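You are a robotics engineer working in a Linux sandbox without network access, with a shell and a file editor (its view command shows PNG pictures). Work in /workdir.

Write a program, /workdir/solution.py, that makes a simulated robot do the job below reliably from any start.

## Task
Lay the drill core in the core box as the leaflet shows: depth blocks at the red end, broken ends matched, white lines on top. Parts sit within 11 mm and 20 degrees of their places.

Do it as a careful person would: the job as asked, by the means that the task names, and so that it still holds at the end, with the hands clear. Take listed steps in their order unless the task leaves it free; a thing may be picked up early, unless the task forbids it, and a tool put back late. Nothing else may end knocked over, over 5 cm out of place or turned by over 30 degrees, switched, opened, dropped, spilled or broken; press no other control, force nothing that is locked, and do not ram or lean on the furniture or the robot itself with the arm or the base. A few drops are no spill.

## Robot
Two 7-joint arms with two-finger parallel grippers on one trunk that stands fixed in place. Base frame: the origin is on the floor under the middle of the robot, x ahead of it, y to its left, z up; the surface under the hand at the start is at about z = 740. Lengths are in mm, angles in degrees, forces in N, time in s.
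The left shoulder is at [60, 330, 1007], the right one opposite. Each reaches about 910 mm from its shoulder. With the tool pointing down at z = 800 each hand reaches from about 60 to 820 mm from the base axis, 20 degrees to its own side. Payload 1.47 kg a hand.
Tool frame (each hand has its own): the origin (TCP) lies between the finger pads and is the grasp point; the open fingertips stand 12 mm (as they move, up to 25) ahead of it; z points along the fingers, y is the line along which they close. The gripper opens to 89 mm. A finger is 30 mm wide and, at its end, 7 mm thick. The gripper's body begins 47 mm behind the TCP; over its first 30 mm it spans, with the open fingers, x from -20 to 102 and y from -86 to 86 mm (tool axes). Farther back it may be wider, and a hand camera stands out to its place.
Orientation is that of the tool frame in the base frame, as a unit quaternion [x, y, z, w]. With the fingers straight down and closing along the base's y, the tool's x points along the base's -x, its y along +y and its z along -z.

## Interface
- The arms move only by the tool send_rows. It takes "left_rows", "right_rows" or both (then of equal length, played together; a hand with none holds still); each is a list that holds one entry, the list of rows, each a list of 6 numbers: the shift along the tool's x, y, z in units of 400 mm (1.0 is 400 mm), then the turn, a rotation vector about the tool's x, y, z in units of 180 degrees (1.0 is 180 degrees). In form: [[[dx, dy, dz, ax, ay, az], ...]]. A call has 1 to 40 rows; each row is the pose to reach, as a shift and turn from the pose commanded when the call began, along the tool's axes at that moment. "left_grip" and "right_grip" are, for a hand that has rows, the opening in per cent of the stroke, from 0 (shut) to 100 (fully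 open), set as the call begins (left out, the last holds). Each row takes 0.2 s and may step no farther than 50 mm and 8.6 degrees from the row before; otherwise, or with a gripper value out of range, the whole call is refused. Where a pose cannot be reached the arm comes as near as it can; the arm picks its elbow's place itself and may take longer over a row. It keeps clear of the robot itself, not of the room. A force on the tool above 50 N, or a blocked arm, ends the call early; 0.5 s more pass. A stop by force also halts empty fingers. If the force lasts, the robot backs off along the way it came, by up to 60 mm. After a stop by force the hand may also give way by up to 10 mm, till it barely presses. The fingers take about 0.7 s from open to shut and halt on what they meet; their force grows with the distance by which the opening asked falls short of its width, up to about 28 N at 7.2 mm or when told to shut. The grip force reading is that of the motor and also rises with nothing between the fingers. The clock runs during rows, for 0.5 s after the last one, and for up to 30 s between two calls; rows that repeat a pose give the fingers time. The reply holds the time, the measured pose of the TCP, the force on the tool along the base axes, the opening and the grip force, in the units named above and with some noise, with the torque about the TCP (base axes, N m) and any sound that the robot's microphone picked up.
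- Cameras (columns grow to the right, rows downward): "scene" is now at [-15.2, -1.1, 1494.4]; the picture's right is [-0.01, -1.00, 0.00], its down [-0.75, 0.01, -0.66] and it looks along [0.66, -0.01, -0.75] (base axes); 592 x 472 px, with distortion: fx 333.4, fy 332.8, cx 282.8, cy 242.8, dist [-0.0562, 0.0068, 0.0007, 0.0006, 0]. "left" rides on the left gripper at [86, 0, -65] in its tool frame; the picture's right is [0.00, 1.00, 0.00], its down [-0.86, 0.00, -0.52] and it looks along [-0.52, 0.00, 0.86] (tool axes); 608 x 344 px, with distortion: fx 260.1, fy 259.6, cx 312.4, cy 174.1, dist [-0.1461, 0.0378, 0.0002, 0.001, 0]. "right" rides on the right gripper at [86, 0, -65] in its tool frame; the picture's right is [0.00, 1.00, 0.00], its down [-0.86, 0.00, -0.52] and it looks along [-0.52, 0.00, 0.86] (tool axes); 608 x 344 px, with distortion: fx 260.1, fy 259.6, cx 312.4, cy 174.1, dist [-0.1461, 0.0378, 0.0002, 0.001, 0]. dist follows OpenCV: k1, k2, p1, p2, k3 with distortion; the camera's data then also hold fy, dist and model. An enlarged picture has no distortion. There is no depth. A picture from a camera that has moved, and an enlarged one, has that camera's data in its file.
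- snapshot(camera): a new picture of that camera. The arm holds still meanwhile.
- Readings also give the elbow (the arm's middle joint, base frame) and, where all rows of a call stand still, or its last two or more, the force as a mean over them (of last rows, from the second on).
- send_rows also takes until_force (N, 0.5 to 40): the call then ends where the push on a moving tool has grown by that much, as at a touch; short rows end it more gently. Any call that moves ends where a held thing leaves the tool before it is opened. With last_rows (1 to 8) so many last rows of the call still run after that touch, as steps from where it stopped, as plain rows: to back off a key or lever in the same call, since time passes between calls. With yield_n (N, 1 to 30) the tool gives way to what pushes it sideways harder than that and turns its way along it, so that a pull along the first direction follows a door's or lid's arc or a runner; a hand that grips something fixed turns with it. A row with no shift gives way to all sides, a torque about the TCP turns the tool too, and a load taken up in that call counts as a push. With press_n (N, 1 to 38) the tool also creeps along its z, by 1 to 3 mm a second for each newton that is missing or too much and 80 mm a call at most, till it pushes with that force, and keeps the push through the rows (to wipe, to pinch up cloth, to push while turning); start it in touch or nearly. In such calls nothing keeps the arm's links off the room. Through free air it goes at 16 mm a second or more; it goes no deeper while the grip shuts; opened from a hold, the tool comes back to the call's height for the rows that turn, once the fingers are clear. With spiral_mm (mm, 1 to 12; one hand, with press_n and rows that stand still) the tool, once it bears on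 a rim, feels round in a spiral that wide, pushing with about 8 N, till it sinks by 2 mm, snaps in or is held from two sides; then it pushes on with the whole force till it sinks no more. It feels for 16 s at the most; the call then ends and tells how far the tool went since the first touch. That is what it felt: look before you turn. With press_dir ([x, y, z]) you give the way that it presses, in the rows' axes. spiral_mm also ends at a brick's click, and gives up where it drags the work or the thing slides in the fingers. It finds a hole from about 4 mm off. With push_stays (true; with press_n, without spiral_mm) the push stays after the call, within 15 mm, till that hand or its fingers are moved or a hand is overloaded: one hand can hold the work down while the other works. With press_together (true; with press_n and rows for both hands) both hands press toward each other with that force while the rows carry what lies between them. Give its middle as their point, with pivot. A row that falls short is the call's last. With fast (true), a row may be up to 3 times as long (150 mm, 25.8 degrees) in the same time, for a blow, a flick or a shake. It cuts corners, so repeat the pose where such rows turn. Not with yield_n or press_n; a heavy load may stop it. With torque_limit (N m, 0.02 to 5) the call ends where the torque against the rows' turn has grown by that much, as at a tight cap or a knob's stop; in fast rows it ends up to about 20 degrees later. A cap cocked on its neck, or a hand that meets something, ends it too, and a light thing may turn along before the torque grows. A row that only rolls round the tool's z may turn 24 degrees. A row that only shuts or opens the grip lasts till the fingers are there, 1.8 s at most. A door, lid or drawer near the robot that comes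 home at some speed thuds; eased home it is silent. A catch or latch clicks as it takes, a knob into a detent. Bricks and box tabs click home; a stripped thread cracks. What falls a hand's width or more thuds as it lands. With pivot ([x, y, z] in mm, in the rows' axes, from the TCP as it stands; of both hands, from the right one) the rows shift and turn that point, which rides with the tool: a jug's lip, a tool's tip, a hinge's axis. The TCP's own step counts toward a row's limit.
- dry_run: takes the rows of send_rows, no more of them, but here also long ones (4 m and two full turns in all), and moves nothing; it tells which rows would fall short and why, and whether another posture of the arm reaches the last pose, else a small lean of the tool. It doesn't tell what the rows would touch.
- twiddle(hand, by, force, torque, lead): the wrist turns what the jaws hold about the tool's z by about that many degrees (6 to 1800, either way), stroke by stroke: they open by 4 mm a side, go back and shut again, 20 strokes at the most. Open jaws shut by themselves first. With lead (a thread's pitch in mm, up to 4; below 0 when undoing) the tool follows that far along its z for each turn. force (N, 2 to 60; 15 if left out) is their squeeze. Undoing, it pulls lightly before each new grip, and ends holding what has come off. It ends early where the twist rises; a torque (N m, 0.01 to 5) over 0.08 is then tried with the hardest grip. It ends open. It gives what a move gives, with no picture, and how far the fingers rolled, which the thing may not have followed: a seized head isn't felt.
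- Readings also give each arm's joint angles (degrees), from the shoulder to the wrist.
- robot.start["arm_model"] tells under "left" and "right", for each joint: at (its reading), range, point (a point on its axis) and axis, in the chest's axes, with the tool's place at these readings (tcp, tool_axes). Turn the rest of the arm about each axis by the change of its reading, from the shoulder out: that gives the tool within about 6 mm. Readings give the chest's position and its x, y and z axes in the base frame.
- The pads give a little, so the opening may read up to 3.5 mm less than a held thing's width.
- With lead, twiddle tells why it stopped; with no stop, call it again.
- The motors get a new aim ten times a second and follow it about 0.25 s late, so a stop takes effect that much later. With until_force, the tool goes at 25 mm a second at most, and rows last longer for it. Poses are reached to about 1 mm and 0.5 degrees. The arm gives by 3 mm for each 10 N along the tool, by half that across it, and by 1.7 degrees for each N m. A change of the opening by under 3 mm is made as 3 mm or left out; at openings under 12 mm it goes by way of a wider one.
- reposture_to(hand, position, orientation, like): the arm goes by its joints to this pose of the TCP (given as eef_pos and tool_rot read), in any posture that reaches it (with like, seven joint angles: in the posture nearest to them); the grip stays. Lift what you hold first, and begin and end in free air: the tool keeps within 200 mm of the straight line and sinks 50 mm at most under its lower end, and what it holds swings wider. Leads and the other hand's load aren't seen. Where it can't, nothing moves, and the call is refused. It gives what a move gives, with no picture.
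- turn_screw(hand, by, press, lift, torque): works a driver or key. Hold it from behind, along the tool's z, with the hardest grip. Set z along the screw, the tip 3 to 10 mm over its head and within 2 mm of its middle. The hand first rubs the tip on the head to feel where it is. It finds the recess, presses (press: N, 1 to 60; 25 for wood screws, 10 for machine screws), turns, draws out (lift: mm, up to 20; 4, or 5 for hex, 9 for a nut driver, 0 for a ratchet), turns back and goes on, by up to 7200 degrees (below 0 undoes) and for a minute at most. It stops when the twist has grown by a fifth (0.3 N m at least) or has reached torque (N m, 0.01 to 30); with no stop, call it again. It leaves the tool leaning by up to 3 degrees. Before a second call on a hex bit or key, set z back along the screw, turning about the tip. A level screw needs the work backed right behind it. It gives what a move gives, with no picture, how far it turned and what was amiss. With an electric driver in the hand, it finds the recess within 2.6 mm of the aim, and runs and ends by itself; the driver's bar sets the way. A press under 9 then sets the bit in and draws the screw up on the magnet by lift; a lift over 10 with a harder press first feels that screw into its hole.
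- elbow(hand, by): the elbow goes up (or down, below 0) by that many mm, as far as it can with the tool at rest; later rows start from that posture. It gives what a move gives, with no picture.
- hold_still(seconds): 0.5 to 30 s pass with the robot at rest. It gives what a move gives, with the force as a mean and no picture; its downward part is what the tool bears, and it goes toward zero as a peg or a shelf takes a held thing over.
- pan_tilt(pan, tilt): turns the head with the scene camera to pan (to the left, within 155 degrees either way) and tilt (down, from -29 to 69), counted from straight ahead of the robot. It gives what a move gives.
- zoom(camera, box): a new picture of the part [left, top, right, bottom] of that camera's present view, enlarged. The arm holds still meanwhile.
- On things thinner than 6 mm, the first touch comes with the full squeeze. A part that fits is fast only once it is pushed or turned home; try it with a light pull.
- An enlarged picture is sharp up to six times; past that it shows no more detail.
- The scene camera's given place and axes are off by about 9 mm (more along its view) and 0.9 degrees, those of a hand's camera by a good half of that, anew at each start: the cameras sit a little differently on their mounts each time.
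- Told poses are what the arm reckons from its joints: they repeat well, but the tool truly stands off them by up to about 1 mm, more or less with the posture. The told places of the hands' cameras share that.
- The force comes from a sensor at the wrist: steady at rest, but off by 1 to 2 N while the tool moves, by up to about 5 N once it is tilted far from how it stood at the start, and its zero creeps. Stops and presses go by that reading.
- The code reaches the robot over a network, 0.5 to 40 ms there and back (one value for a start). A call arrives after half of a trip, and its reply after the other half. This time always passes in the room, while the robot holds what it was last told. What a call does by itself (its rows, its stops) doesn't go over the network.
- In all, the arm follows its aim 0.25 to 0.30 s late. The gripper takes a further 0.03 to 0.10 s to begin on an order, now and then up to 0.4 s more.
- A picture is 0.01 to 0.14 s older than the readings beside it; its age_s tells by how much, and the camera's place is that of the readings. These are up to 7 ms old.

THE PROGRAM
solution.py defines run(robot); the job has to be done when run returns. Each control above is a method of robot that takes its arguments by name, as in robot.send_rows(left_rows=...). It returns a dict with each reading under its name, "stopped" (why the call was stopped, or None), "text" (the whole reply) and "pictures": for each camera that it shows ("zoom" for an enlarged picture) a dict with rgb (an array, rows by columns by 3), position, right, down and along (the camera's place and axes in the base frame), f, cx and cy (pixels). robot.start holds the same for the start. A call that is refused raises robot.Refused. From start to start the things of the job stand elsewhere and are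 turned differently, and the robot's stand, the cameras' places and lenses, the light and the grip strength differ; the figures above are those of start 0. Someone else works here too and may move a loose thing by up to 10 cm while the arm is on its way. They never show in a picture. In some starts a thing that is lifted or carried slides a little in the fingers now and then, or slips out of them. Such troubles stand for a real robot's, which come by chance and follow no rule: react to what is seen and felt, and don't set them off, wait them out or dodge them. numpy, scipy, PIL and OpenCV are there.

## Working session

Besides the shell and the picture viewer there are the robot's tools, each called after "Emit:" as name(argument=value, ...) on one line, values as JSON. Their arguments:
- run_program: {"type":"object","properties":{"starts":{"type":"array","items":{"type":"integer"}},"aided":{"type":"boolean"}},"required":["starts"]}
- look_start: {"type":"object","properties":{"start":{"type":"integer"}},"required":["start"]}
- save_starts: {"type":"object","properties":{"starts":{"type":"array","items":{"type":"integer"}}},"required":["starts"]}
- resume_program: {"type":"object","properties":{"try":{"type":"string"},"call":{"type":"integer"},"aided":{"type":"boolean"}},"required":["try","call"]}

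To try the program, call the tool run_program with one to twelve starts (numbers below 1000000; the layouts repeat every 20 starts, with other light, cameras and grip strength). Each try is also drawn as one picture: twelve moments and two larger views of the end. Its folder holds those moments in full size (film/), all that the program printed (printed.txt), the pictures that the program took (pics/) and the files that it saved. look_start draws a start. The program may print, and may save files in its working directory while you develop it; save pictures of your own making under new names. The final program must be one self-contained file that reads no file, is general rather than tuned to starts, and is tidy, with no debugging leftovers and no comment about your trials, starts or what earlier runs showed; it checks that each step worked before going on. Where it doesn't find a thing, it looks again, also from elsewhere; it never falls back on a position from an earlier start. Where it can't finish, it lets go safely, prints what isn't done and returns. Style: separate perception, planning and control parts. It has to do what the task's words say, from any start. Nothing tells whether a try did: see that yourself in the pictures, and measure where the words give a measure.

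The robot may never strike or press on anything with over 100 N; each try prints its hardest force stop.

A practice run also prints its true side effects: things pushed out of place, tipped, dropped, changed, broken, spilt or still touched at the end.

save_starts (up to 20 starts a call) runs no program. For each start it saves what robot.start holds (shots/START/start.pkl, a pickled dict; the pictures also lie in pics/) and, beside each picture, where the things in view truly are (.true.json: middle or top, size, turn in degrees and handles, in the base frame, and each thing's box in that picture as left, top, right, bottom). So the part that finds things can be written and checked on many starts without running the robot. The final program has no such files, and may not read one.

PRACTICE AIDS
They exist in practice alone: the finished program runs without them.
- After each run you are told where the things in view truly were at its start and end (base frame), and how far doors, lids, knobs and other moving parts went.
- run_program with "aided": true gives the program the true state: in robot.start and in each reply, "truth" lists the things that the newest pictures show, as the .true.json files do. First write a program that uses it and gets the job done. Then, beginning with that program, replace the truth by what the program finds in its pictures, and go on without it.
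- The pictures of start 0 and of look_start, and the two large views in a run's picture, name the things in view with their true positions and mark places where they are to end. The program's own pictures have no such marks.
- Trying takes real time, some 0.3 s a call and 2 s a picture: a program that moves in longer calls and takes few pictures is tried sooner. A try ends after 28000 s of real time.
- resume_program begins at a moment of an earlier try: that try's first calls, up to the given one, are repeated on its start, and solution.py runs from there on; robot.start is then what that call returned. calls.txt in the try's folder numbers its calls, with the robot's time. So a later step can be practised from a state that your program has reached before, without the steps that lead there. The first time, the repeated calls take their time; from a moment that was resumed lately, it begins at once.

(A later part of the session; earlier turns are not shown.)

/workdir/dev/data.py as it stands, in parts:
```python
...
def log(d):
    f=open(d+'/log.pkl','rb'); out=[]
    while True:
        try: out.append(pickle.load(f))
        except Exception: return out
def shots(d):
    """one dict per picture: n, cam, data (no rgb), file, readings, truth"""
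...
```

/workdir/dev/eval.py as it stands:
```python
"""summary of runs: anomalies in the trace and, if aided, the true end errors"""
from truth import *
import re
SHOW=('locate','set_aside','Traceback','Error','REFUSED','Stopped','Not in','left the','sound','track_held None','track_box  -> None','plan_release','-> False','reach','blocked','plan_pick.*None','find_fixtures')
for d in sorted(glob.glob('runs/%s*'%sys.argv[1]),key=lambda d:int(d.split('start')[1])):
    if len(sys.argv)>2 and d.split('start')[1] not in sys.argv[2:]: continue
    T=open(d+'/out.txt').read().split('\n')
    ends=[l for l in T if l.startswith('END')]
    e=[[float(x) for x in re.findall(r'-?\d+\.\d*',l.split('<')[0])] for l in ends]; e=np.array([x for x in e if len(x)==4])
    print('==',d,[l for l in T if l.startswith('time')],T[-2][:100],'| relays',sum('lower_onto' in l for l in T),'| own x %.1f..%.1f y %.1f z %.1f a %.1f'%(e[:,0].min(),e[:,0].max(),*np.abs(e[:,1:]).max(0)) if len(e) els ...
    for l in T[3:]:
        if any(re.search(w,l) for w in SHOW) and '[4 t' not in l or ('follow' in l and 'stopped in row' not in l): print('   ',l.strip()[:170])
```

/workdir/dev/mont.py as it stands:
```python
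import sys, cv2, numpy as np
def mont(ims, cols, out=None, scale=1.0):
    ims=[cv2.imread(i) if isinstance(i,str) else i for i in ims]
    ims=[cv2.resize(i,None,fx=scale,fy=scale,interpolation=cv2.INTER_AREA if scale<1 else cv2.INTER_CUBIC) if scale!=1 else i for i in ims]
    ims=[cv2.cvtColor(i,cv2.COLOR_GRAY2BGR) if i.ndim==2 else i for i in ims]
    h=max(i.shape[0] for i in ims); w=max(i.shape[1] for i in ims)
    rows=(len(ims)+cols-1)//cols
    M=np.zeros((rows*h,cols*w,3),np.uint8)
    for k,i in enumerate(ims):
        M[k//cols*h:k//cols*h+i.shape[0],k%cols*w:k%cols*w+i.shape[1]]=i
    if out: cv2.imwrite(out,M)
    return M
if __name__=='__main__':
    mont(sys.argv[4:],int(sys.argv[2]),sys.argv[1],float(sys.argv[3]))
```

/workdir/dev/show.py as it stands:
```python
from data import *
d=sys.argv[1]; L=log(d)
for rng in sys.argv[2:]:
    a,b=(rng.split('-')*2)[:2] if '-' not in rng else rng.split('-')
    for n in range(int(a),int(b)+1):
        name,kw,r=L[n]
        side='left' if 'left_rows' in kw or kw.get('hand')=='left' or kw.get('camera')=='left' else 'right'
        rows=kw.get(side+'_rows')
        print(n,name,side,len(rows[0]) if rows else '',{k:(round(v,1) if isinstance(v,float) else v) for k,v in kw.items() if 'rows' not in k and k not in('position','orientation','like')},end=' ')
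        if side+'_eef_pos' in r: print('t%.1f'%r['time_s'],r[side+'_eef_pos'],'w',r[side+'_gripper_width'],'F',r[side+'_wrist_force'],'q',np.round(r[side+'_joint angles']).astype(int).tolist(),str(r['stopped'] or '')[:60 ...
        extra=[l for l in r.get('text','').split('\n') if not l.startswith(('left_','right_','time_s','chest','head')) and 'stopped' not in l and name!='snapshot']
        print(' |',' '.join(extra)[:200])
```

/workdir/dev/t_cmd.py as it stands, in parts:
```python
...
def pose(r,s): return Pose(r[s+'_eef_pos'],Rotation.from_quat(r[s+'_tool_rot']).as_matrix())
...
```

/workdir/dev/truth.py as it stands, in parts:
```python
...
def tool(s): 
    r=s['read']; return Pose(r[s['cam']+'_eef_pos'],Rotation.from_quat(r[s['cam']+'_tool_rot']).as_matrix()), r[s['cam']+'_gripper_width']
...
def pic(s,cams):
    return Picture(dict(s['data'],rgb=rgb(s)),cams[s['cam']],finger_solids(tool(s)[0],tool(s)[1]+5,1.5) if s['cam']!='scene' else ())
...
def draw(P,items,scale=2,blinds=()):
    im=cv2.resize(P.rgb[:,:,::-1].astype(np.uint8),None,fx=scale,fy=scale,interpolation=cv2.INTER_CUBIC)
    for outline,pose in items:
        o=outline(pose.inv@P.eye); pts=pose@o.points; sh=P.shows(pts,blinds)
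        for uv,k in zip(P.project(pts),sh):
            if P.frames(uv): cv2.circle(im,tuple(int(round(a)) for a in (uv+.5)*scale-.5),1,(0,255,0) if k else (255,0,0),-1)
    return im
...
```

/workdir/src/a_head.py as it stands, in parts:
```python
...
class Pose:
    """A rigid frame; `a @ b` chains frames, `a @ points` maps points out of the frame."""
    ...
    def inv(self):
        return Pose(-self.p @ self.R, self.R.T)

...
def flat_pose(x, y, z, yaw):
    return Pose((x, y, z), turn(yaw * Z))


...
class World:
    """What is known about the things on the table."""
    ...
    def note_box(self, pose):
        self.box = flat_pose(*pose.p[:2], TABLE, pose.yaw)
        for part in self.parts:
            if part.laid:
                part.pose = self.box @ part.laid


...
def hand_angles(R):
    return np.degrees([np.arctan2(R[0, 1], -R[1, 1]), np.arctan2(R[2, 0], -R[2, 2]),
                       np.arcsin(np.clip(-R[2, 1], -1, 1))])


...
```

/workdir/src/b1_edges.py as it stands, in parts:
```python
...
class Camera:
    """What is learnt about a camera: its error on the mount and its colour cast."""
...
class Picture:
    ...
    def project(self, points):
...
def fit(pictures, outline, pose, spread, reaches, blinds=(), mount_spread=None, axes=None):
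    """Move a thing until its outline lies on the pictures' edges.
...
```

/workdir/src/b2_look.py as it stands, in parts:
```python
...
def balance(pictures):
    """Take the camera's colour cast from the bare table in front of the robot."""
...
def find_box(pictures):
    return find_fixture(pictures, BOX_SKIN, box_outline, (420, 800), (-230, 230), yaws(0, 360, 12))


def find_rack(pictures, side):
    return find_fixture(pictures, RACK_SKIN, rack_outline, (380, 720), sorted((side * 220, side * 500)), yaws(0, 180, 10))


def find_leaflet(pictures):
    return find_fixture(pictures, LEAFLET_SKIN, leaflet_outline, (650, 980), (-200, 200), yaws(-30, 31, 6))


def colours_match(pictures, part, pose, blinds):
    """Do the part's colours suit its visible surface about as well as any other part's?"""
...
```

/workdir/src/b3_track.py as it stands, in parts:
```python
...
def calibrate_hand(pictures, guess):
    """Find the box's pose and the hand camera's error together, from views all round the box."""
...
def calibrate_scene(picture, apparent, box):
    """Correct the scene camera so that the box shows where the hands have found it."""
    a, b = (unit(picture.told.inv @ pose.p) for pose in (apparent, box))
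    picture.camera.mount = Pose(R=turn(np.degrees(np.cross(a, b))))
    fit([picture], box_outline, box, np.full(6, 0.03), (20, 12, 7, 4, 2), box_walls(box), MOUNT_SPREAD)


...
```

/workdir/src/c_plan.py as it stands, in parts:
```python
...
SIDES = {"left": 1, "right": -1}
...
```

```bash
cd /workdir && cp solution.py v/sol_013.py && python dev/eval.py 013
```

```text
== runs/013_start2 ['time 617.7 calls 333 cpu 56'] The core is laid. | relays 3 | own x -2.8..0.5 y 1.3 z 0.4 a 1.0
    [271] track_held None
    -> False
    [276] track_held None
    -> False
    [281] track_held None
    -> False
    [286] track_held None
    -> False
    [289 t544] set_aside
    [296 t554] locate cream-green piece [400.2  -0.5 758.1] left
== runs/013_start4 ['time 590.1 calls 302 cpu 72'] The core is laid. | relays 2 | own x -2.4..1.2 y 0.7 z 0.3 a 0.9
== runs/013_start6 ['time 599.1 calls 309 cpu 58'] The core is laid. | relays 2 | own x -2.8..0.8 y 1.5 z 0.3 a 1.3
== runs/013_start8 ['time 637.1 calls 316 cpu 66'] The core is laid. | relays 2 | own x -2.9..0.3 y 0.8 z 0.2 a 0.7
    [105] stopped in row 5 (right hand): the held thing left the tool; the commanded pose is now the measured one
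    [105] follow right short by [ 0.5 -0.5  1.7] 0.1deg: stopped in row 5 (right hand): the held thing left the tool; the comma
    [105 t228] set_aside
    [106 t229] locate red-cream piece [ 645.2 -352.6  829.7] right
    [224] track_held None
    [230 t471] locate white block [399.9   0.2 762.3] left
== runs/013_start9 ['time 598.8 calls 306 cpu 69'] The core is laid. | relays 2 | own x -2.2..1.7 y 1.4 z 0.4 a 0.9
    [149] plan_release blue block right -> T(7 right [79.7 19.8  0.1] w36/58 a0 final) (0.0s)
    [299 t580] locate tan-red piece [698.3  12.5 769.5]
== runs/013_start10 ['time 861.6 calls 444 cpu 105'] The core is laid. | relays 6 | own x -3.2..-0.1 y 1.2 z 0.5 a 0.7
    [108] stopped in row 5 (right hand): the held thing left the tool; the commanded pose is now the measured one
    [108] follow right short by [ 63.  124.5   4. ] 4.2deg: stopped in row 5 (right hand): the held thing left the tool; the comma
    [108 t233] set_aside
    [109 t234] locate red-cream piece [ 587.2 -186.   833.4] right
    [122] right hand out of reach, approached as far as the arm can: row 3 (row 3: the arm is stretched; short by 5.0 mm and 1.0 degrees)
    [122] follow right short by [ 45.7 109.8   8.2] 15.6deg: None
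    [124] right hand out of reach, approached as far as the arm can: row 1 (row 1: the arm is stretched; short by 13.0 mm and 2.0 degrees)
    [124] follow right short by [ 44.7 108.1 -14.5] 15.4deg: None
    [125] right hand out of reach, approached as far as the arm can: row 3 (row 3: joint 6 at its end (1 is at the shoulder); short by 7.0 mm and 1.0 degrees)
    [125] follow right short by [ 44.7 105.7 -61.4] 14.4deg: None
    -> False
    [127] right hand out of reach, approached as far as the arm can: row 1 (row 1: the arm is stretched; short by 15.0 mm and 2.0 degrees)
    [127] follow right short by [ 45.6 103.1  -1.1] 14.4deg: None
    [129] right hand out of reach, approached as far as the arm can: row 1 (row 1: the arm is stretched; short by 13.0 mm and 2.0 degrees)
    [129] follow right short by [ 44.9 102.5 -23.3] 13.6deg: None
    [130] right hand out of reach, approached as far as the arm can: row 2 (row 2: joint 6 at its end (1 is at the shoulder); short by 4.0 mm and 0.0 degrees)
    [130] follow right short by [ 44.7 102.4 -71.4] 13.3deg: None
    -> False
    [132] right hand out of reach, approached as far as the arm can: row 1 (row 1: joint 6 at its end (1 is at the shoulder); short by 11.0 mm and 1.0 degrees)
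    [132] follow right short by [44.5 97.3 -0.7] 12.9deg: None
    [134] right hand out of reach, approached as far as the arm can: row 1 (row 1: joint 6 at its end (1 is at the shoulder); short by 13.0 mm and 1.0 degrees)
    [134] follow right short by [ 44.7  96.  -22.9] 12.9deg: None
    [135] right hand out of reach, approached as far as the arm can: row 2 (row 2: joint 6 at its end (1 is at the shoulder); short by 6.0 mm and 0.0 degrees)
    [135] follow right short by [ 44.6  97.3 -72.5] 12.4deg: None
    -> False
    [137] right hand out of reach, approached as far as the arm can: row 1 (row 1: joint 6 at its end (1 is at the shoulder); short by 11.0 mm and 1.0 degrees)
    [137] follow right short by [44.4 91.7  0.1] 12.0deg: None
    [139] right hand out of reach, approached as far as the arm can: row 1 (row 1: joint 6 at its end (1 is at the shoulder); short by 12.0 mm and 1.0 degrees)
    [139] follow right short by [ 44.7  91.3 -20.6] 12.0deg: None
    [140] right hand out of reach, approached as far as the arm can: row 2 (row 2: joint 6 at its end (1 is at the shoulder); short by 4.0 mm and 1.0 degrees)
    [140] follow right short by [ 43.7  91.1 -69.7] 11.6deg: None
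    -> False
    [141 t279] set_aside
    [182 t360] locate blue block [ 664.  -340.9  764.1] right
    [211] stopped in row 16 (right hand): the held thing left the tool; the commanded pose is now the measured one
    [211] follow right short by [ 70.  153.9   2.9] 67.8deg: stopped in row 16 (right hand): the held thing left the tool; the comm
    [211 t422] set_aside
    [212 t423] locate brown-grey piece [505.4 -73.8 834.5] right
    [228] right hand out of reach, approached as far as the arm can: row 9 (row 9: the arm would meet the other arm; short by 8.0 mm and 5.0 degrees)
    [228] follow right short by [-27.3  18.3 -18.2] 22.2deg: None
    [264] stopped in row 6 (left hand): the held thing left the tool; the commanded pose is now the measured one
    [264] follow left short by [-0.4 -0.6 -0.4] 0.5deg: stopped in row 6 (left hand): the held thing left the tool; the comman
    [264 t523] set_aside
    [265 t525] locate brown-grey piece [349.3 -17.  821. ] left
== runs/013_start11 ['time 632.6 calls 315 cpu 80'] The core is laid. | relays 2 | own x -3.8..-0.1 y 0.7 z 0.5 a 1.2
    [92] stopped in row 4 (right hand): the held thing left the tool; the commanded pose is now the measured one
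    [92] follow right short by [ 42.5 119.7   4.3] 6.6deg: stopped in row 4 (right hand): the held thing left the tool; the comma
    [92 t206] set_aside
    [93 t207] locate red-cream piece [ 638.  -173.2  833.1] right
== runs/013_start14 ['time 969.5 calls 497 cpu 77'] The core is laid. | relays 9 | own x -3.6..-0.2 y 0.8 z 0.3 a 1.1
    [45] track_held None
    [90] stopped in row 8 (left hand): the held thing left the tool; the commanded pose is now the measured one
    [90] follow left short by [187.8  69.6   7.3] 87.0deg: stopped in row 8 (left hand): the held thing left the tool; the comman
    [90 t202] set_aside
    [91 t203] locate brown-tan piece [504.2  39.3 830.1] left
    [119] stopped in row 5 (left hand): the held thing left the tool; the commanded pose is now the measured one
    [119] follow left short by [ 128.3 -337.9    4.3] 147.9deg: stopped in row 5 (left hand): the held thing left the tool; the comman
    [119 t257] set_aside
    [120 t258] locate tan-red piece [565.7 368.  833.1] left
    [130] stopped in row 6 (left hand): the held thing left the tool; the commanded pose is now the measured one
    [130] follow left short by [ 0.1 -1.  -0. ] 0.2deg: stopped in row 6 (left hand): the held thing left the tool; the comman
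    [130 t278] set_aside
    [131 t280] locate tan-red piece [523.6 404.4 830.6] left
    [155 t333] locate tan-red piece [398.   -1.9 757.7] right
    [158] right hand out of reach, approached as far as the arm can: row 13 (row 13: the arm would meet the other arm; short by 4.0 mm and 2.0 degrees)
    [158] follow right short by [-3.3  1.4 -2.5] 2.8deg: None
    [263 t534] locate blue block [399.6   0.1 765.2] right
    [268] right hand out of reach, approached as far as the arm can: row 12 (row 12: the arm would meet the other arm; short by 7.0 mm and 4.0 degrees)
    [268] follow right short by [-8.4  5.2 -5.5] 6.3deg: None
    [418] stopped in row 8 (left hand): the held thing left the tool; the commanded pose is now the measured one
    [418] follow left short by [ -26.1 -332.4    4.2] 124.4deg: stopped in row 8 (left hand): the held thing left the tool; the comman
    [418 t837] set_aside
    [419 t838] locate cream-green piece [601.7 288.7 833.2] left
    -> False
    -> False
    -> False
    -> False
    [459 t908] set_aside
== runs/013_start17 ['time 606.0 calls 326 cpu 68'] The core is laid. | relays 2 | own x -2.7..0.7 y 1.1 z 0.4 a 0.9
    [56] left hand out of reach, approached as far as the arm can: row 7 (row 7: the arm is stretched; short by 22.0 mm and 3.0 degrees)
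    [56] follow left short by [94.9 48.6  4.6] 15.8deg: None
    [58] left hand out of reach, approached as far as the arm can: row 1 (row 1: the arm is stretched; short by 12.0 mm and 2.0 degrees)
    [58] follow left short by [ 94.4  47.  -17.9] 15.7deg: None
    [59] left hand out of reach, approached as far as the arm can: row 3 (row 3: joint 6 at its end (1 is at the shoulder); short by 6.0 mm and 1.0 degrees)
    [59] follow left short by [ 90.6  47.9 -63.6] 14.8deg: None
    -> False
    [61] left hand out of reach, approached as far as the arm can: row 1 (row 1: joint 6 at its end (1 is at the shoulder); short by 16.0 mm and 2.0 degrees)
    [61] follow left short by [90.8 41.6  0.3] 14.3deg: None
    [63] left hand out of reach, approached as far as the arm can: row 1 (row 1: the arm is stretched; short by 15.0 mm and 2.0 degrees)
    [63] follow left short by [ 89.6  40.2 -21.5] 14.3deg: None
    [64] left hand out of reach, approached as far as the arm can: row 3 (row 3: joint 6 at its end (1 is at the shoulder); short by 6.0 mm and 1.0 degrees)
    [64] follow left short by [ 84.6  40.5 -69.3] 13.2deg: None
    -> False
    [66] left hand out of reach, approached as far as the arm can: row 1 (row 1: the arm is stretched; short by 16.0 mm and 2.0 degrees)
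    [66] follow left short by [85.1 36.4  0.6] 13.2deg: None
    [68] left hand out of reach, approached as far as the arm can: row 1 (row 1: the arm is stretched; short by 15.0 mm and 2.0 degrees)
    [68] follow left short by [ 84.   35.1 -21.2] 13.2deg: None
    [69] left hand out of reach, approached as far as the arm can: row 2 (row 2: joint 6 at its end (1 is at the shoulder); short by 4.0 mm and 0.0 degrees)
    [69] follow left short by [ 82.4  37.3 -69.4] 12.7deg: None
    -> False
    [71] left hand out of reach, approached as far as the arm can: row 1 (row 1: the arm is stretched; short by 15.0 mm and 2.0 degrees)
    [71] follow left short by [83.  33.1 -0.4] 12.7deg: None
    [73] left hand out of reach, approached as far as the arm can: row 1 (row 1: the arm is stretched; short by 14.0 mm and 2.0 degrees)
    [73] follow left short by [ 82.4  32.6 -21.6] 12.7deg: None
    [74] left hand out of reach, approached as far as the arm can: row 2 (row 2: joint 6 at its end (1 is at the shoulder); short by 4.0 mm and 0.0 degrees)
    [74] follow left short by [ 80.5  35.7 -69.8] 12.2deg: None
    -> False
    [75 t143] set_aside
    [160 t298] locate blue block [ 791.3 -295.9  764. ] right
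```

```bash
cd /workdir && python dev/show.py runs/013_start17 49-56 | cut -c1-260; grep -n -E "plan_pick|track_lying" runs/013_start17/out.txt | head -4; python dev/show.py runs/013_start10 116-122 | cut -c1-260; sed -n '/^\[109 t/,/^\[122/p' runs/013_start10/out.txt | cut -c1-170 | grep -v track_lying | head -12
```

```text
49 snapshot left  {'camera': 'left'}  | 
50 send_rows left 21 {'left_grip': 65.3} t120.2 [396.6, -5.9, 853.8] w 58.0 F [0.0, 0.1, 0.1] q [64, 40, -32, 85, -157, -61, 74]  | left joints allow a turn about the tool's z of: [260.0, -130.0]
51 snapshot left  {'camera': 'left'}  | 
52 send_rows left 4 {} t121.6 [396.1, -5.0, 819.6] w 58.0 F [0.2, 0.0, 0.2] q [64, 43, -31, 87, -156, -57, 72]  | left joints allow a turn about the tool's z of: [260.0, -130.0]
53 send_rows left 8 {'until_force': 5.0} t123.8 [396.6, -4.5, 785.7] w 58.0 F [0.2, 0.1, 0.2] q [63, 46, -30, 88, -154, -54, 70]  | left joints allow a turn about the tool's z of: [260.0, -130.0]
54 send_rows left 1 {'left_grip': 0.0} t124.9 [396.7, -4.5, 785.8] w 36.0 F [0.2, -0.3, 0.3] q [63, 46, -30, 88, -154, -54, 71]  | left joints allow a turn about the tool's z of: [260.0, -130.0]
55 send_rows left 6 {} t126.7 [397.2, -4.7, 854.0] w 36.0 F [0.2, -0.1, -0.3] q [65, 40, -33, 85, -156, -62, 73]  | left joints allow a turn about the tool's z of: [260.0, -130.0]
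56 send_rows left 11 {} t128.9 [570.4, 86.4, 861.2] w 36.0 F [0.2, -0.1, -0.2] q [32, 72, -40, 26, -142, -88, 91]  | left hand out of reach, approached as far as the arm can: row 7 (row 7: the arm is stretched; short by 22.0 mm and 3.0 degrees) left joints all
32:[35] plan_pick yellow block -> T(112 left [-44.2  50.   -0. ] w24/46 a-8 <[400.   0. 763.] y-134 t0>) (1.2s)
33:[37] track_lying yellow block -> <[836.  268.4 763.1] y-88 t0> (0.0s)
41:  [49] track_lying yellow block -> <[400.6  -1.  763.1] y-134 t0> (0.1s)
42:[49] plan_pick yellow block -> T(13 left [-89.2   0.   -0. ] w36/58 a0 final) (0.1s)
116 send_rows right 3 {'right_grip': 64.0} t254.2 [577.2, -242.8, 845.9] w 56.8 F [0.4, 0.0, -0.3] q [22, 51, -25, 65, -159, -68, 57]  | right joints allow a turn about the tool's z of: [140.0, -240.0]
117 snapshot right  {'camera': 'right'}  | 
118 send_rows right 3 {} t255.4 [577.3, -241.5, 812.1] w 56.8 F [0.2, -0.2, -0.3] q [23, 54, -28, 67, -155, -64, 54]  | right joints allow a turn about the tool's z of: [140.0, -240.0]
119 send_rows right 8 {'until_force': 5.0} t257.6 [577.4, -241.8, 778.1] w 56.8 F [0.4, -0.2, 0.0] q [23, 56, -28, 68, -154, -61, 53]  | right joints allow a turn about the tool's z of: [140.0, -240.0]
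120 send_rows right 1 {'right_grip': 0.0} t259.2 [577.6, -242.2, 778.0] w 35.7 F [0.2, 0.3, -0.1] q [23, 56, -28, 69, -154, -61, 53]  | right joints allow a turn about the tool's z of: [140.0, -240.0]
121 send_rows right 6 {} t261.0 [577.0, -242.9, 846.5] w 35.7 F [0.5, -0.1, -2.1] q [24, 52, -30, 66, -155, -68, 54]  | right joints allow a turn about the tool's z of: [140.0, -240.0]
122 send_rows right 8 {} t262.4 [605.0, -171.5, 849.6] w 35.7 F [0.1, -0.2, -2.8] q [21, 74, -34, 22, -147, -87, 78]  | right hand out of reach, approached as far as the arm can: row 3 (row 3: the arm is stretched; short by 5.0 mm and 1.0 degrees) right joints
```

```bash
cd /workdir && cat > dev/pics.py <<'EOF'
"""pics.py run:call run:call ... -> montage of the picture taken at (or just after) each call"""
from data import *
ims=[]
for a in sys.argv[1:]:
    d,ns=a.split(':'); d=glob.glob('runs/*'+d)[-1] if not os.path.exists(d) else d; S=shots(d)
    for n in ns.split(','):
        s=next(s for s in S if s['n']>=int(n)); im=cv2.imread(s['file']); im=cv2.resize(im,(608,344)) if s['key'] in('left','right') else cv2.resize(im,None,fx=min(608/im.shape[1],344/im.shape[0]),fy=min(608/im.shape[1],344/im.shape[0]))
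        im=cv2.copyMakeBorder(im,0,344-im.shape[0],0,608-im.shape[1],0); cv2.putText(im,'%s #%d %s'%(d[5:],s['n'],s['cam']),(5,18),0,.55,(0,255,255),2); ims.append(im)
mont(ims,3,'v/a.png')
EOF
python dev/pics.py 013_start2:271,296 013_start14:45,155,263,439 013_start8:224,230 013_start9:299
```

```text
(no output)
```

View /workdir/v/a.png

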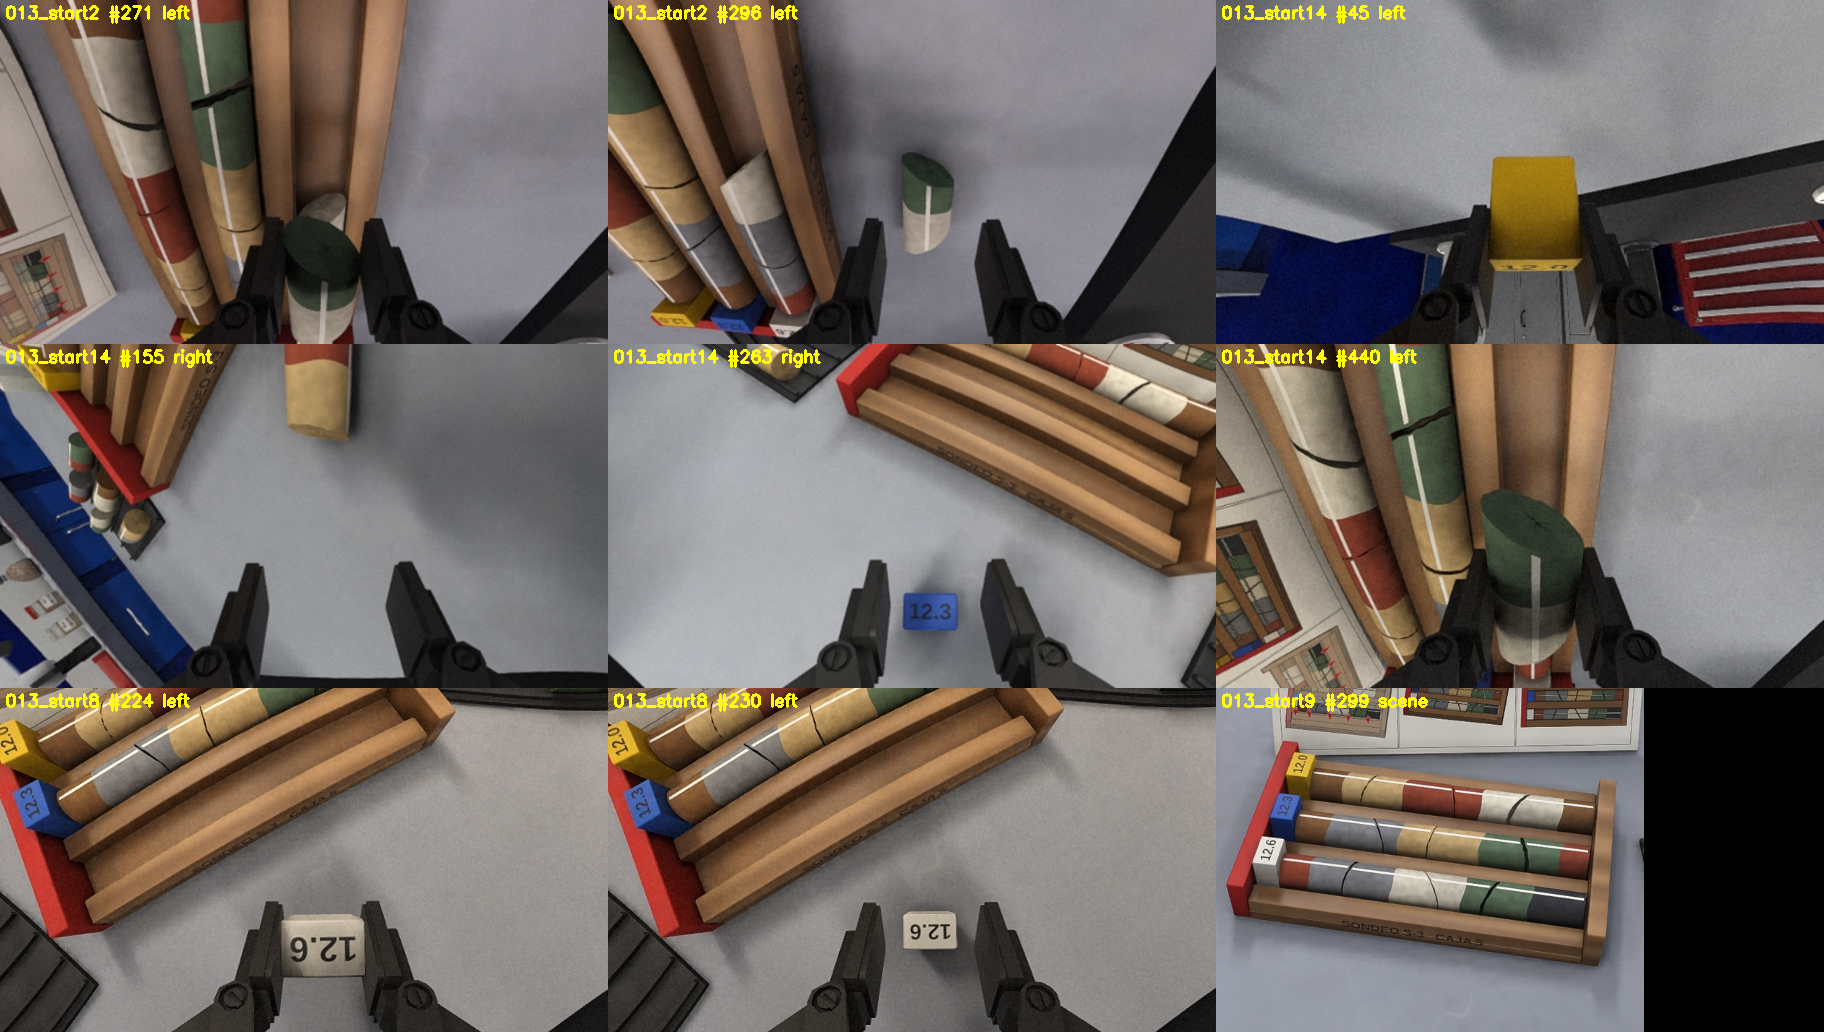

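```bash
cd /workdir && cat > dev/flips.py <<'EOF'
from truth import *
for d in sorted(glob.glob('runs/%s*'%sys.argv[1])):
    L=log(d); prev={}
    for n,(name,kw,r) in enumerate(L):
        if 'refused' in r: print(d,n,'REFUSED',r)
        if 'left_eef_pos' not in r: continue
        for s in('left','right'):
            q=np.array(r[s+'_joint angles']); R=Rotation.from_quat(r[s+'_tool_rot']).as_matrix()
            state=(abs(q[4])>90,q[5]<0); now=(q.round().astype(int).tolist(),np.round(r[s+'_eef_pos']).astype(int).tolist(),hand_angles(R).round().astype(int).tolist())
            if s in prev and state!=prev[s][0]: print(d[5:],n,name[:4],s,prev[s][1],'->',now)
            prev[s]=state,now
EOF
python dev/flips.py 013; python - <<'EOF'
import sys; sys.path.insert(0,'dev')
from data import *
m=log('runs/013_start2')[0][2]['arm_model']['left']
print({k:(v if k!='joints' else [j['range'] for j in v]) for k,v in m.items()} if isinstance(m,dict) else m)
EOF
```

```text
013_start10 115 send right ([57, 26, -9, 120, -69, 69, 142], [513, -112, 850], [-45, 65, 0]) -> ([20, 50, -21, 65, -162, -68, 61], [576, -241, 846], [117, 1, 0])
013_start10 150 repo right ([27, 51, -77, 76, -131, -89, 135], [522, -418, 981], [0, 0, 0]) -> ([-20, -1, 9, 115, 0, 65, -11], [520, -420, 980], [0, 0, 0])
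013_start11 103 send right ([-2, 36, 10, 115, -12, 0, 91], [689, -226, 778], [-74, 0, 30]) -> ([-2, 36, 10, 115, -12, 0, 91], [689, -226, 779], [-74, 0, 30])
013_start11 104 send right ([-2, 36, 10, 115, -12, 0, 91], [689, -226, 779], [-74, 0, 30]) -> ([-8, 24, 16, 124, -10, 4, 88], [656, -236, 836], [-74, 0, 30])
013_start11 149 send right ([-22, 74, 41, 49, 26, 46, -91], [860, -255, 854], [60, 60, 0]) -> ([-43, 94, 89, 158, 34, -62, -112], [394, -9, 853], [60, 60, 0])
013_start11 157 send right ([-43, 90, 88, 159, 32, -61, -108], [393, -10, 853], [60, 60, 0]) -> ([-51, 56, 86, 79, 124, -92, -153], [519, -421, 980], [0, 0, 0])
013_start11 158 repo right ([-51, 56, 86, 79, 124, -92, -153], [519, -421, 980], [0, 0, 0]) -> ([-38, -1, 27, 115, 1, 65, -12], [520, -420, 980], [0, 0, 0])
013_start14 154 send right ([-25, 6, -11, 122, 1, 53, -37], [443, -610, 899], [0, 0, 0]) -> ([26, 0, 31, 151, 80, -5, 19], [368, -36, 836], [-43, 0, 30])
013_start14 156 send right ([26, 0, 31, 151, 80, -5, 19], [368, -36, 836], [-43, 0, 30]) -> ([-73, -50, 106, 96, 27, 85, 117], [398, 23, 898], [-90, 25, 0])
013_start14 164 send right ([5, 1, 33, 148, 73, 4, 9], [442, -99, 837], [-43, 0, 30]) -> ([5, 12, 36, 140, 92, -2, -11], [453, -86, 806], [-43, 0, 30])
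013_start14 167 send right ([15, 20, 24, 131, 114, -2, -36], [464, -75, 778], [-43, 0, 30]) -> ([-4, 1, 42, 148, 73, 4, 8], [441, -100, 836], [-43, 0, 30])
013_start14 256 send right ([-15, 61, 25, 62, 35, 41, -87], [839, -235, 856], [57, 50, 0]) -> ([-14, 65, 83, 149, 47, -81, -65], [395, -4, 855], [32, 50, 0])
013_start14 264 send right ([-14, 60, 81, 150, 48, -78, -62], [395, -4, 856], [32, 50, 0]) -> ([-50, 56, 86, 78, 124, -93, -152], [520, -419, 979], [0, 0, 0])
013_start14 265 repo right ([-50, 56, 86, 78, 124, -93, -152], [520, -419, 979], [0, 0, 0]) -> ([-30, -1, 19, 116, 0, 65, -11], [520, -420, 980], [0, 0, 0])
013_start17 36 send left ([-65, 6, 30, 122, -4, 53, -34], [442, 610, 900], [-1, 0, 0]) -> ([15, 48, -17, 92, -25, -10, 37], [823, 277, 858], [2, 51, 1])
013_start17 50 send left ([70, 11, -28, 163, -7, -44, 8], [388, 11, 856], [-45, 50, 0]) -> ([64, 40, -32, 85, -157, -61, 74], [397, -6, 854], [-134, 0, 0])
013_start17 84 repo left ([27, 51, -78, 77, -131, -89, 134], [520, 420, 980], [0, 0, 0]) -> ([-5, 0, -6, 115, 0, 65, -11], [520, 420, 980], [0, 0, 0])
013_start2 134 send right ([5, 37, -2, 95, -5, 18, 10], [771, -288, 859], [-2, 30, 0]) -> ([0, -2, 50, 152, 38, -1, -34], [391, -10, 859], [46, 30, 0])
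013_start2 142 send right ([14, -1, 35, 152, 32, -2, -28], [391, -9, 858], [46, 30, 0]) -> ([-26, 5, -10, 122, 1, 53, -37], [441, -610, 902], [0, 0, 0])
013_start8 223 send left ([-14, 65, 19, 50, 20, 41, -62], [874, 336, 857], [-39, 40, 0]) -> ([-4, 23, 70, 146, 70, -41, -52], [396, 0, 857], [-31, 40, 0])
013_start8 231 send left ([-5, 21, 70, 147, 68, -39, -50], [395, 4, 857], [-31, 40, 0]) -> ([-50, 53, 82, 79, 128, -90, -155], [518, 420, 979], [0, 0, 0])
013_start8 232 repo left ([-50, 53, 82, 79, 128, -90, -155], [518, 420, 979], [0, 0, 0]) -> ([-55, -1, 43, 116, 1, 65, -12], [520, 420, 980], [0, 0, 0])
{'at': [61.21, -24.29, -22.5, 118.07, -9.14, 84.7, -138.64], 'range': [[-175.0, 175.0], [-116.0, 118.0], [-175.0, 175.0], [-3.0, 181.0], [-175.0, 175.0], [-95.0, 178.0], [-175.0, 175.0]], 'point': [[60.0, 330.0, 0.0], [60.0, 330.0, 0.0], [2.0, 435.6, 267.1], [40.9, 406.5, 287.0], [310.2, 185.6, 331.2], [310.2, 185.6, 331.2], [367.2, 135.5, 234.1]], 'axis': [[0.0, 0.0, -1.0], [0.8764, 0.4817, 0.0], [0.1981, -0.3604, -0.9115], [0.6417, 0.7507, -0.1574], [-0.747, 0.6582, 0.0935], [0.6611, 0.7503, 0.0008], [0.0003, -0.0013, 1.0]], 'slides': [False, False, False, False, False, False, False], 'tcp': [367.1, 135.7, 84.3], 'tool_axes': [[-1.0, 0.0005, 0.0003], [0.0005, 1.0, 0.0013], [-0.0003, 0.0013, -1.0]]}
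```

```bash
cd /workdir && cat > dev/slides.py <<'EOF'
from truth import *
for d in sorted(sum((glob.glob('runs/%s*'%a) for a in sys.argv[1:]),[])):
    L=log(d); S={s['n']:s for s in shots(d)}; last=None; grip=None
    for n,(name,kw,r) in enumerate(L):
        if n in S and S[n]['cam']!='scene':
            s=S[n]; T,w=tool(s)
            if grip and w<38 and w>18 and grip[0]==s['cam']:
                c=[t for t in s['truth'] if t['name']==grip[2]['name'] and np.linalg.norm(T.p-t['centre'])<70]
                if c:
                    t=min(c,key=lambda t:np.linalg.norm(T.p-t['centre'])); e=T.inv@np.array(t['centre'],float)-grip[1].inv@np.array(grip[2]['centre'],float)
                    if np.linalg.norm(e)>3.5 or abs(t['tilt']-grip[2]['tilt'])>4: print(d[5:],n,t['name'],'tool-frame slide',e,'hand',hand_angles(T.R)[1:].round(),'tilt',grip[2]['tilt'],t['tilt'])
            else: grip=None
            last=s
        if name=='send_rows' and last:
            for side in SIDES:
                if kw.get(side+'_grip')==0 and last['truth']:
                    T=Pose(r[side+'_eef_pos'],Rotation.from_quat(r[side+'_tool_rot']).as_matrix())
                    grip=side,T,min((t for t in last['truth'] if t['name']!='core box'),key=lambda t:np.linalg.norm(T.p-t['centre']))
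EOF
python dev/slides.py 013 008 007; sed -n '/^\[419 t/,/^\[470/p' runs/013_start14/out.txt | grep -v -E "track_lying (red|grey|white|tan|green-red|blue|brown|cream-brown)|track_box" | cut -c1-150 | head -30
```

```text
008_start10 187 core piece tool-frame slide [-0.05 -0.31  4.  ] hand [ 0. -0.] tilt 0 0
008_start10 189 core piece tool-frame slide [0.16 0.38 4.5 ] hand [0. 0.] tilt 0 0
008_start10 222 white depth block tool-frame slide [-0.06  0.55  4.79] hand [-0. -0.] tilt 0 2
008_start10 270 core piece tool-frame slide [0.46 0.64 3.9 ] hand [0. 0.] tilt 0 0
008_start15 135 core piece tool-frame slide [1.36 1.17 4.2 ] hand [-0. -0.] tilt 0 0
008_start15 137 core piece tool-frame slide [0.72 0.69 3.64] hand [ 0. -0.] tilt 0 0
008_start15 169 core piece tool-frame slide [-0.17  0.56  4.01] hand [-0. -0.] tilt 0 1
008_start6 112 blue depth block tool-frame slide [-8.53  0.63 17.59] hand [30.  0.] tilt 0 6
008_start6 114 blue depth block tool-frame slide [-9.06  0.04 17.8 ] hand [30.  0.] tilt 0 7
013_start10 238 core piece tool-frame slide [-0.55  0.64  0.18] hand [  1. -30.] tilt 135 89
013_start10 252 core piece tool-frame slide [ 0.27 -1.18  1.37] hand [  0. -30.] tilt 90 29
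013_start10 280 core piece tool-frame slide [ 0.01 -0.73  0.19] hand [  0. -30.] tilt 157 97
013_start10 297 core piece tool-frame slide [-1.63 -0.05  0.26] hand [  0. -30.] tilt 90 30
013_start10 311 core piece tool-frame slide [ 0.26 -0.94  0.73] hand [-0.  0.] tilt 22 1
013_start10 325 core piece tool-frame slide [-0.36 -1.86  5.2 ] hand [0. 0.] tilt 0 1
013_start10 340 core piece tool-frame slide [ 0.67 -0.34  3.89] hand [ 0. -0.] tilt 0 0
013_start10 417 core piece tool-frame slide [0.66 1.2  4.61] hand [ 0. -0.] tilt 0 1
013_start11 45 yellow depth block tool-frame slide [-0.01  8.02  0.41] hand [40. -0.] tilt 0 0
013_start11 106 core piece tool-frame slide [0.4  0.64 0.1 ] hand [ -0. -30.] tilt 90 30
013_start11 120 core piece tool-frame slide [-0.32 -1.39  1.07] hand [0. 0.] tilt 22 1
013_start11 290 core piece tool-frame slide [-0.66 -1.32  4.7 ] hand [ 0. -0.] tilt 0 0
013_start14 144 core piece tool-frame slide [-1.36 -0.86 -0.12] hand [  0. -30.] tilt 112 59
013_start14 169 core piece tool-frame slide [-1.    1.49 -0.05] hand [ -0. -30.] tilt 90 30
013_start14 183 core piece tool-frame slide [0.55 0.99 0.05] hand [ -0. -30.] tilt 45 1
013_start14 296 core piece tool-frame slide [-1.45 -0.08  4.61] hand [10.  0.] tilt 0 3
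013_start14 328 core piece tool-frame slide [0.18 0.09 4.21] hand [-0. -0.] tilt 0 0
013_start14 404 core piece tool-frame slide [-0.9   0.68  4.16] hand [ 1. -0.] tilt 0 1
013_start17 43 yellow depth block tool-frame slide [ 0.24 -7.09  1.04] hand [50.  0.] tilt 0 0
013_start2 271 core piece tool-frame slide [-31.95   0.62   0.24] hand [-0.  0.] tilt 0 0
013_start2 276 core piece tool-frame slide [-31.95   0.5    0.14] hand [-0.  0.] tilt 0 0
013_start2 281 core piece tool-frame slide [-31.91   0.48   0.55] hand [0. 0.] tilt 0 0
013_start2 286 core piece tool-frame slide [-31.16   0.06  -0.1 ] hand [0. 0.] tilt 0 1
013_start4 45 yellow depth block tool-frame slide [-0.34 -1.1   4.61] hand [-0. -0.] tilt 0 0
013_start6 45 yellow depth block tool-frame slide [ 0.38 -2.19  4.69] hand [0. 0.] tilt 0 1
013_start6 60 core piece tool-frame slide [-0.65 -0.14  5.3 ] hand [-0. -0.] tilt 0 0
013_start8 76 core piece tool-frame slide [-0.87  1.43  3.1 ] hand [20.  0.] tilt 0 1
013_start8 92 core piece tool-frame slide [-0.26  0.68  4.5 ] hand [-0.  0.] tilt 0 0
013_start8 148 blue depth block tool-frame slide [-0.99  0.12  4.73] hand [10. -0.] tilt 0 1
013_start9 149 blue depth block tool-frame slide [-8.13 -0.99 18.01] hand [20.  0.] tilt 0 3
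013_start9 151 blue depth block tool-frame slide [-8.38 -1.22 17.39] hand [20.  0.] tilt 0 3
```

```bash
cd /workdir && sed -n '/\[419 t/,/\[470/p' runs/013_start14/out.txt | grep -v -E "track_lying (red|white|tan|green-red|blue|brown|cream-brown)|track_box" | cut -c1-150 | head -24; python dev/show.py runs/013_start14 441-445 | cut -c1-170;  python - <<'EOF'
import sys; sys.path.insert(0,'dev')
from data import *
L=log('runs/013_start14')
for n in (440,446):
  for k in (n-1,n,n+1):
    if L[k][0]=='snapshot': print(k,[(t['centre'],t['yaw'],t['tilt'],t['size'][0]) for t in L[k][2]['truth'] if abs(t['centre'][0]-572)<12 and abs(t['centre'][1])<60])
EOF
```

```text
  [419 t838] locate cream-green piece [601.7 288.7 833.2] left
    [423] find_part cream-green piece -> F(<[610.9 329.9 769.3] y50 t0> 0.93 221) (0.9s)
    [423] track_lying cream-green piece -> None (0.1s)
[423] plan_pick cream-green piece -> T(2 left [-88.1   0.   -0. ] w35/57 a0 final) (0.0s)
[425] reposture left True [-106.2  -27.    83.9  113.7   28.2   71.7  -32.9] -> [-21.2  -0.5  10.  115.4   0.1  65.1 -11.2]
[427] track_lying cream-green piece -> <[610.  328.1 763.9] y50 t0> (0.1s)
[427 t857] pick left cream-green piece
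  -> True
[433] track_held [ 2.2 -1.   5.3] [ 0. -0. -0.]
[433 t869] lower_into_box 
  [433] track_lying grey-cream piece -> None (0.1s)
  [435] follow left short by [ -1.    0.6 -11.1] 0.3deg: stopped in row 15 (left hand): the force on the tool changed by as muc
  [437] follow left short by [  1.   -0.6 -11. ] 0.3deg: stopped in row 4 (left hand): the force on the tool changed by as much
  -> False
[440] track_held [0.1 0.2 0. ] [-0.  0.  0.]
[440 t879] lower_into_box 
  [440] track_lying grey-cream piece -> None (0.1s)
  [442] follow left short by [  0.2   0.2 -11.1] 0.3deg: stopped in row 15 (left hand): the force on the tool changed by as muc
  [444] follow left short by [ -0.4  -0.3 -11.1] 0.2deg: stopped in row 5 (left hand): the force on the tool changed by as much
  -> False
[447] track_held [0.1 0.1 0.2] [ 0. -0. -0.]
[447 t889] lower_into_box 
  [447] track_lying grey-cream piece -> None (0.1s)
  [449] follow left short by [  0.    0.8 -11.4] 0.3deg: stopped in row 15 (left hand): the force on the tool changed by as muc
441 send_rows left 3 {} t880.2 [573.5, -41.7, 830.9] w 35.2 F [-0.1, 0.6, -0.8] q [14, 44, 30, 82, -23, 60, -40]  | left joints allow a turn about the tool's z of: [150.0
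442 send_rows left 21 {'until_force': 3.0} t883.8 [573.5, -38.1, 791.8] w 35.2 F [-0.2, 0.3, 0.7] q [14, 47, 29, 84, -25, 56, -39] stopped in row 15 (left hand): the forc
443 send_rows left 2 {} t884.8 [573.9, -38.7, 791.8] w 35.2 F [0.1, 1.6, 0.4] q [15, 47, 28, 84, -25, 56, -39]  | left joints allow a turn about the tool's z of: [150.0, 
444 send_rows left 9 {'until_force': 5.0} t886.3 [573.9, -38.8, 791.8] w 35.2 F [0.2, 1.0, 0.6] q [15, 47, 28, 84, -25, 56, -39] stopped in row 5 (left hand): the force o
445 send_rows left 6 {} t888.1 [573.6, -39.2, 852.7] w 35.2 F [-0.2, 0.9, -1.1] q [14, 42, 30, 82, -22, 62, -40]  | left joints allow a turn about the tool's z of: [150.0
440 [([571.0, 27.0, 770.0], -88.0, 0, 95.0), ([574.0, -42.0, 837.0], -88.0, 0, 81.0)]
447 [([571.0, 27.0, 770.0], -88.0, 0, 95.0), ([574.0, -42.0, 837.0], -88.0, 0, 81.0)]
```

```bash
cd /workdir && cat > dev/rp.py <<'EOF'
"""cameras of a full run, and pictures by call number"""
from truth import *
class Run:
    def __init__(s,d):
        s.d=d=glob.glob('runs/*'+d)[-1]; s.S={x['n']:x for x in shots(d)}; s.L=log(d); s.cams={k:Camera() for k in('left','right','scene')}
        first=s.P(min(s.S)); balance([first]); box=find_box([first]); s.w=World()
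        for side in SIDES:
            box=calibrate_hand([s.P(n) for n,x in s.S.items() if x['cam']==side][:4] if 0 else [s.P(n) for n in [n for n,x in s.S.items() if x['cam']==side][:4]],box) or box
        s.w.note_box(box); sc=[n for n,x in s.S.items() if x['cam']=='scene']
        k=next(i for i,n in enumerate(sc) if s.S[n]['key']=='zoom')
        calibrate_scene(s.P(sc[k]),find_box([s.P(sc[k-1])]),s.w.box); v=s.P(sc[k-1])
        s.w.leaflet=find_leaflet([v]); s.w.racks=[r for r in(find_rack([v],k) for k in(1,-1)) if r]
    def P(s,n): return pic(s.S[n],s.cams)
    def part(s,name): return next(p for p in s.w.parts if p.name.startswith(name))
    def truth(s,n,name=''): return [(t['name'],t['centre'],t['yaw'],t['tilt']) for t in s.S[n]['truth'] if t['name'].startswith(name)]
EOF
cat > dev/t_dbg.py <<'EOF'
from rp import *
ims=[]
for d,n,name,held in(('013_start14',263,'blue',0),('013_start8',230,'white',0),('013_start8',224,'white',1),('013_start14',45,'yellow',1)):
    r=Run(d); P=r.P(n); p=r.part(name); t=r.truth(n,name)[0]; T=flat_pose(*t[1],t[2]); print(t)
    for dz in(0,):
        f=fit([P],block_outline,T,(5,5,.8,1,1,5),(9,6,4,3,2)); print(f.support,f.count,f.pose.p,colours_match([P],p,f.pose,()))
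    im=draw(P,[(block_outline,f.pose)],3); u,v=(P.project(T.p)*3).astype(int); ims.append(cv2.copyMakeBorder(im,200,200,200,200,0)[v:v+400,u:u+400].copy())
mont(ims,4,'v/a.png')
print([t for t in Run('013_start14').truth(427) if abs(t[1][0]-610)<9 and abs(t[1][1]-329)<9])
EOF
python dev/t_dbg.py; grep -A4 -E "\[(258|259|260|261|262|263)" runs/013_start14/out.txt | cut -c1-140 | head -12
```

```text
('blue depth block', [398.0, -1.0, 763.0], -149.0, 0)
0.7711958392136901 30 [397.95  -0.86 763.09] True
('white depth block', [400.0, 0.0, 763.0], -31.0, 0)
0.8912419609791091 30 [401.82  -0.09 763.1 ] True
('white depth block', [402.0, -3.0, 832.0], -30.0, 0)
0.7518723165397001 61 [403.36  -3.07 831.67] True
('yellow depth block', [397.0, 2.0, 830.0], 152.0, 0)
0.7137756472154858 61 [396.51   1.82 830.26] True
[('core piece', [611.0, 329.0, 769.0], 50.0, 0)]
  [259] follow right short by [  0.4  -0.1 -12.2] 0.3deg: stopped in row 13 (right hand): the force on the tool changed by as mu
  -> True
[259 t530] let_go 
  [263] track_lying blue block -> None (0.1s)
  [263 t534] locate blue block [399.6   0.1 765.2] right
    [265] reposture right True [ -50.2   56.4   85.5   78.3  124.1  -92.9 -152.3] -> [-29.9  -0.6  18.6 115.5   0.4  65.1 -11.4]
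   [268] right hand out of reach, approached as far as the arm can: row 12 (row 12: the arm would meet the other arm; short by 7.0 mm and 4.
    [268] follow right short by [-8.4  5.2 -5.5] 6.3deg: None
    [269] find_part blue block -> F(<[396.6  -0.7 763.8] y-149 t0> 0.90 88) (0.3s)
```

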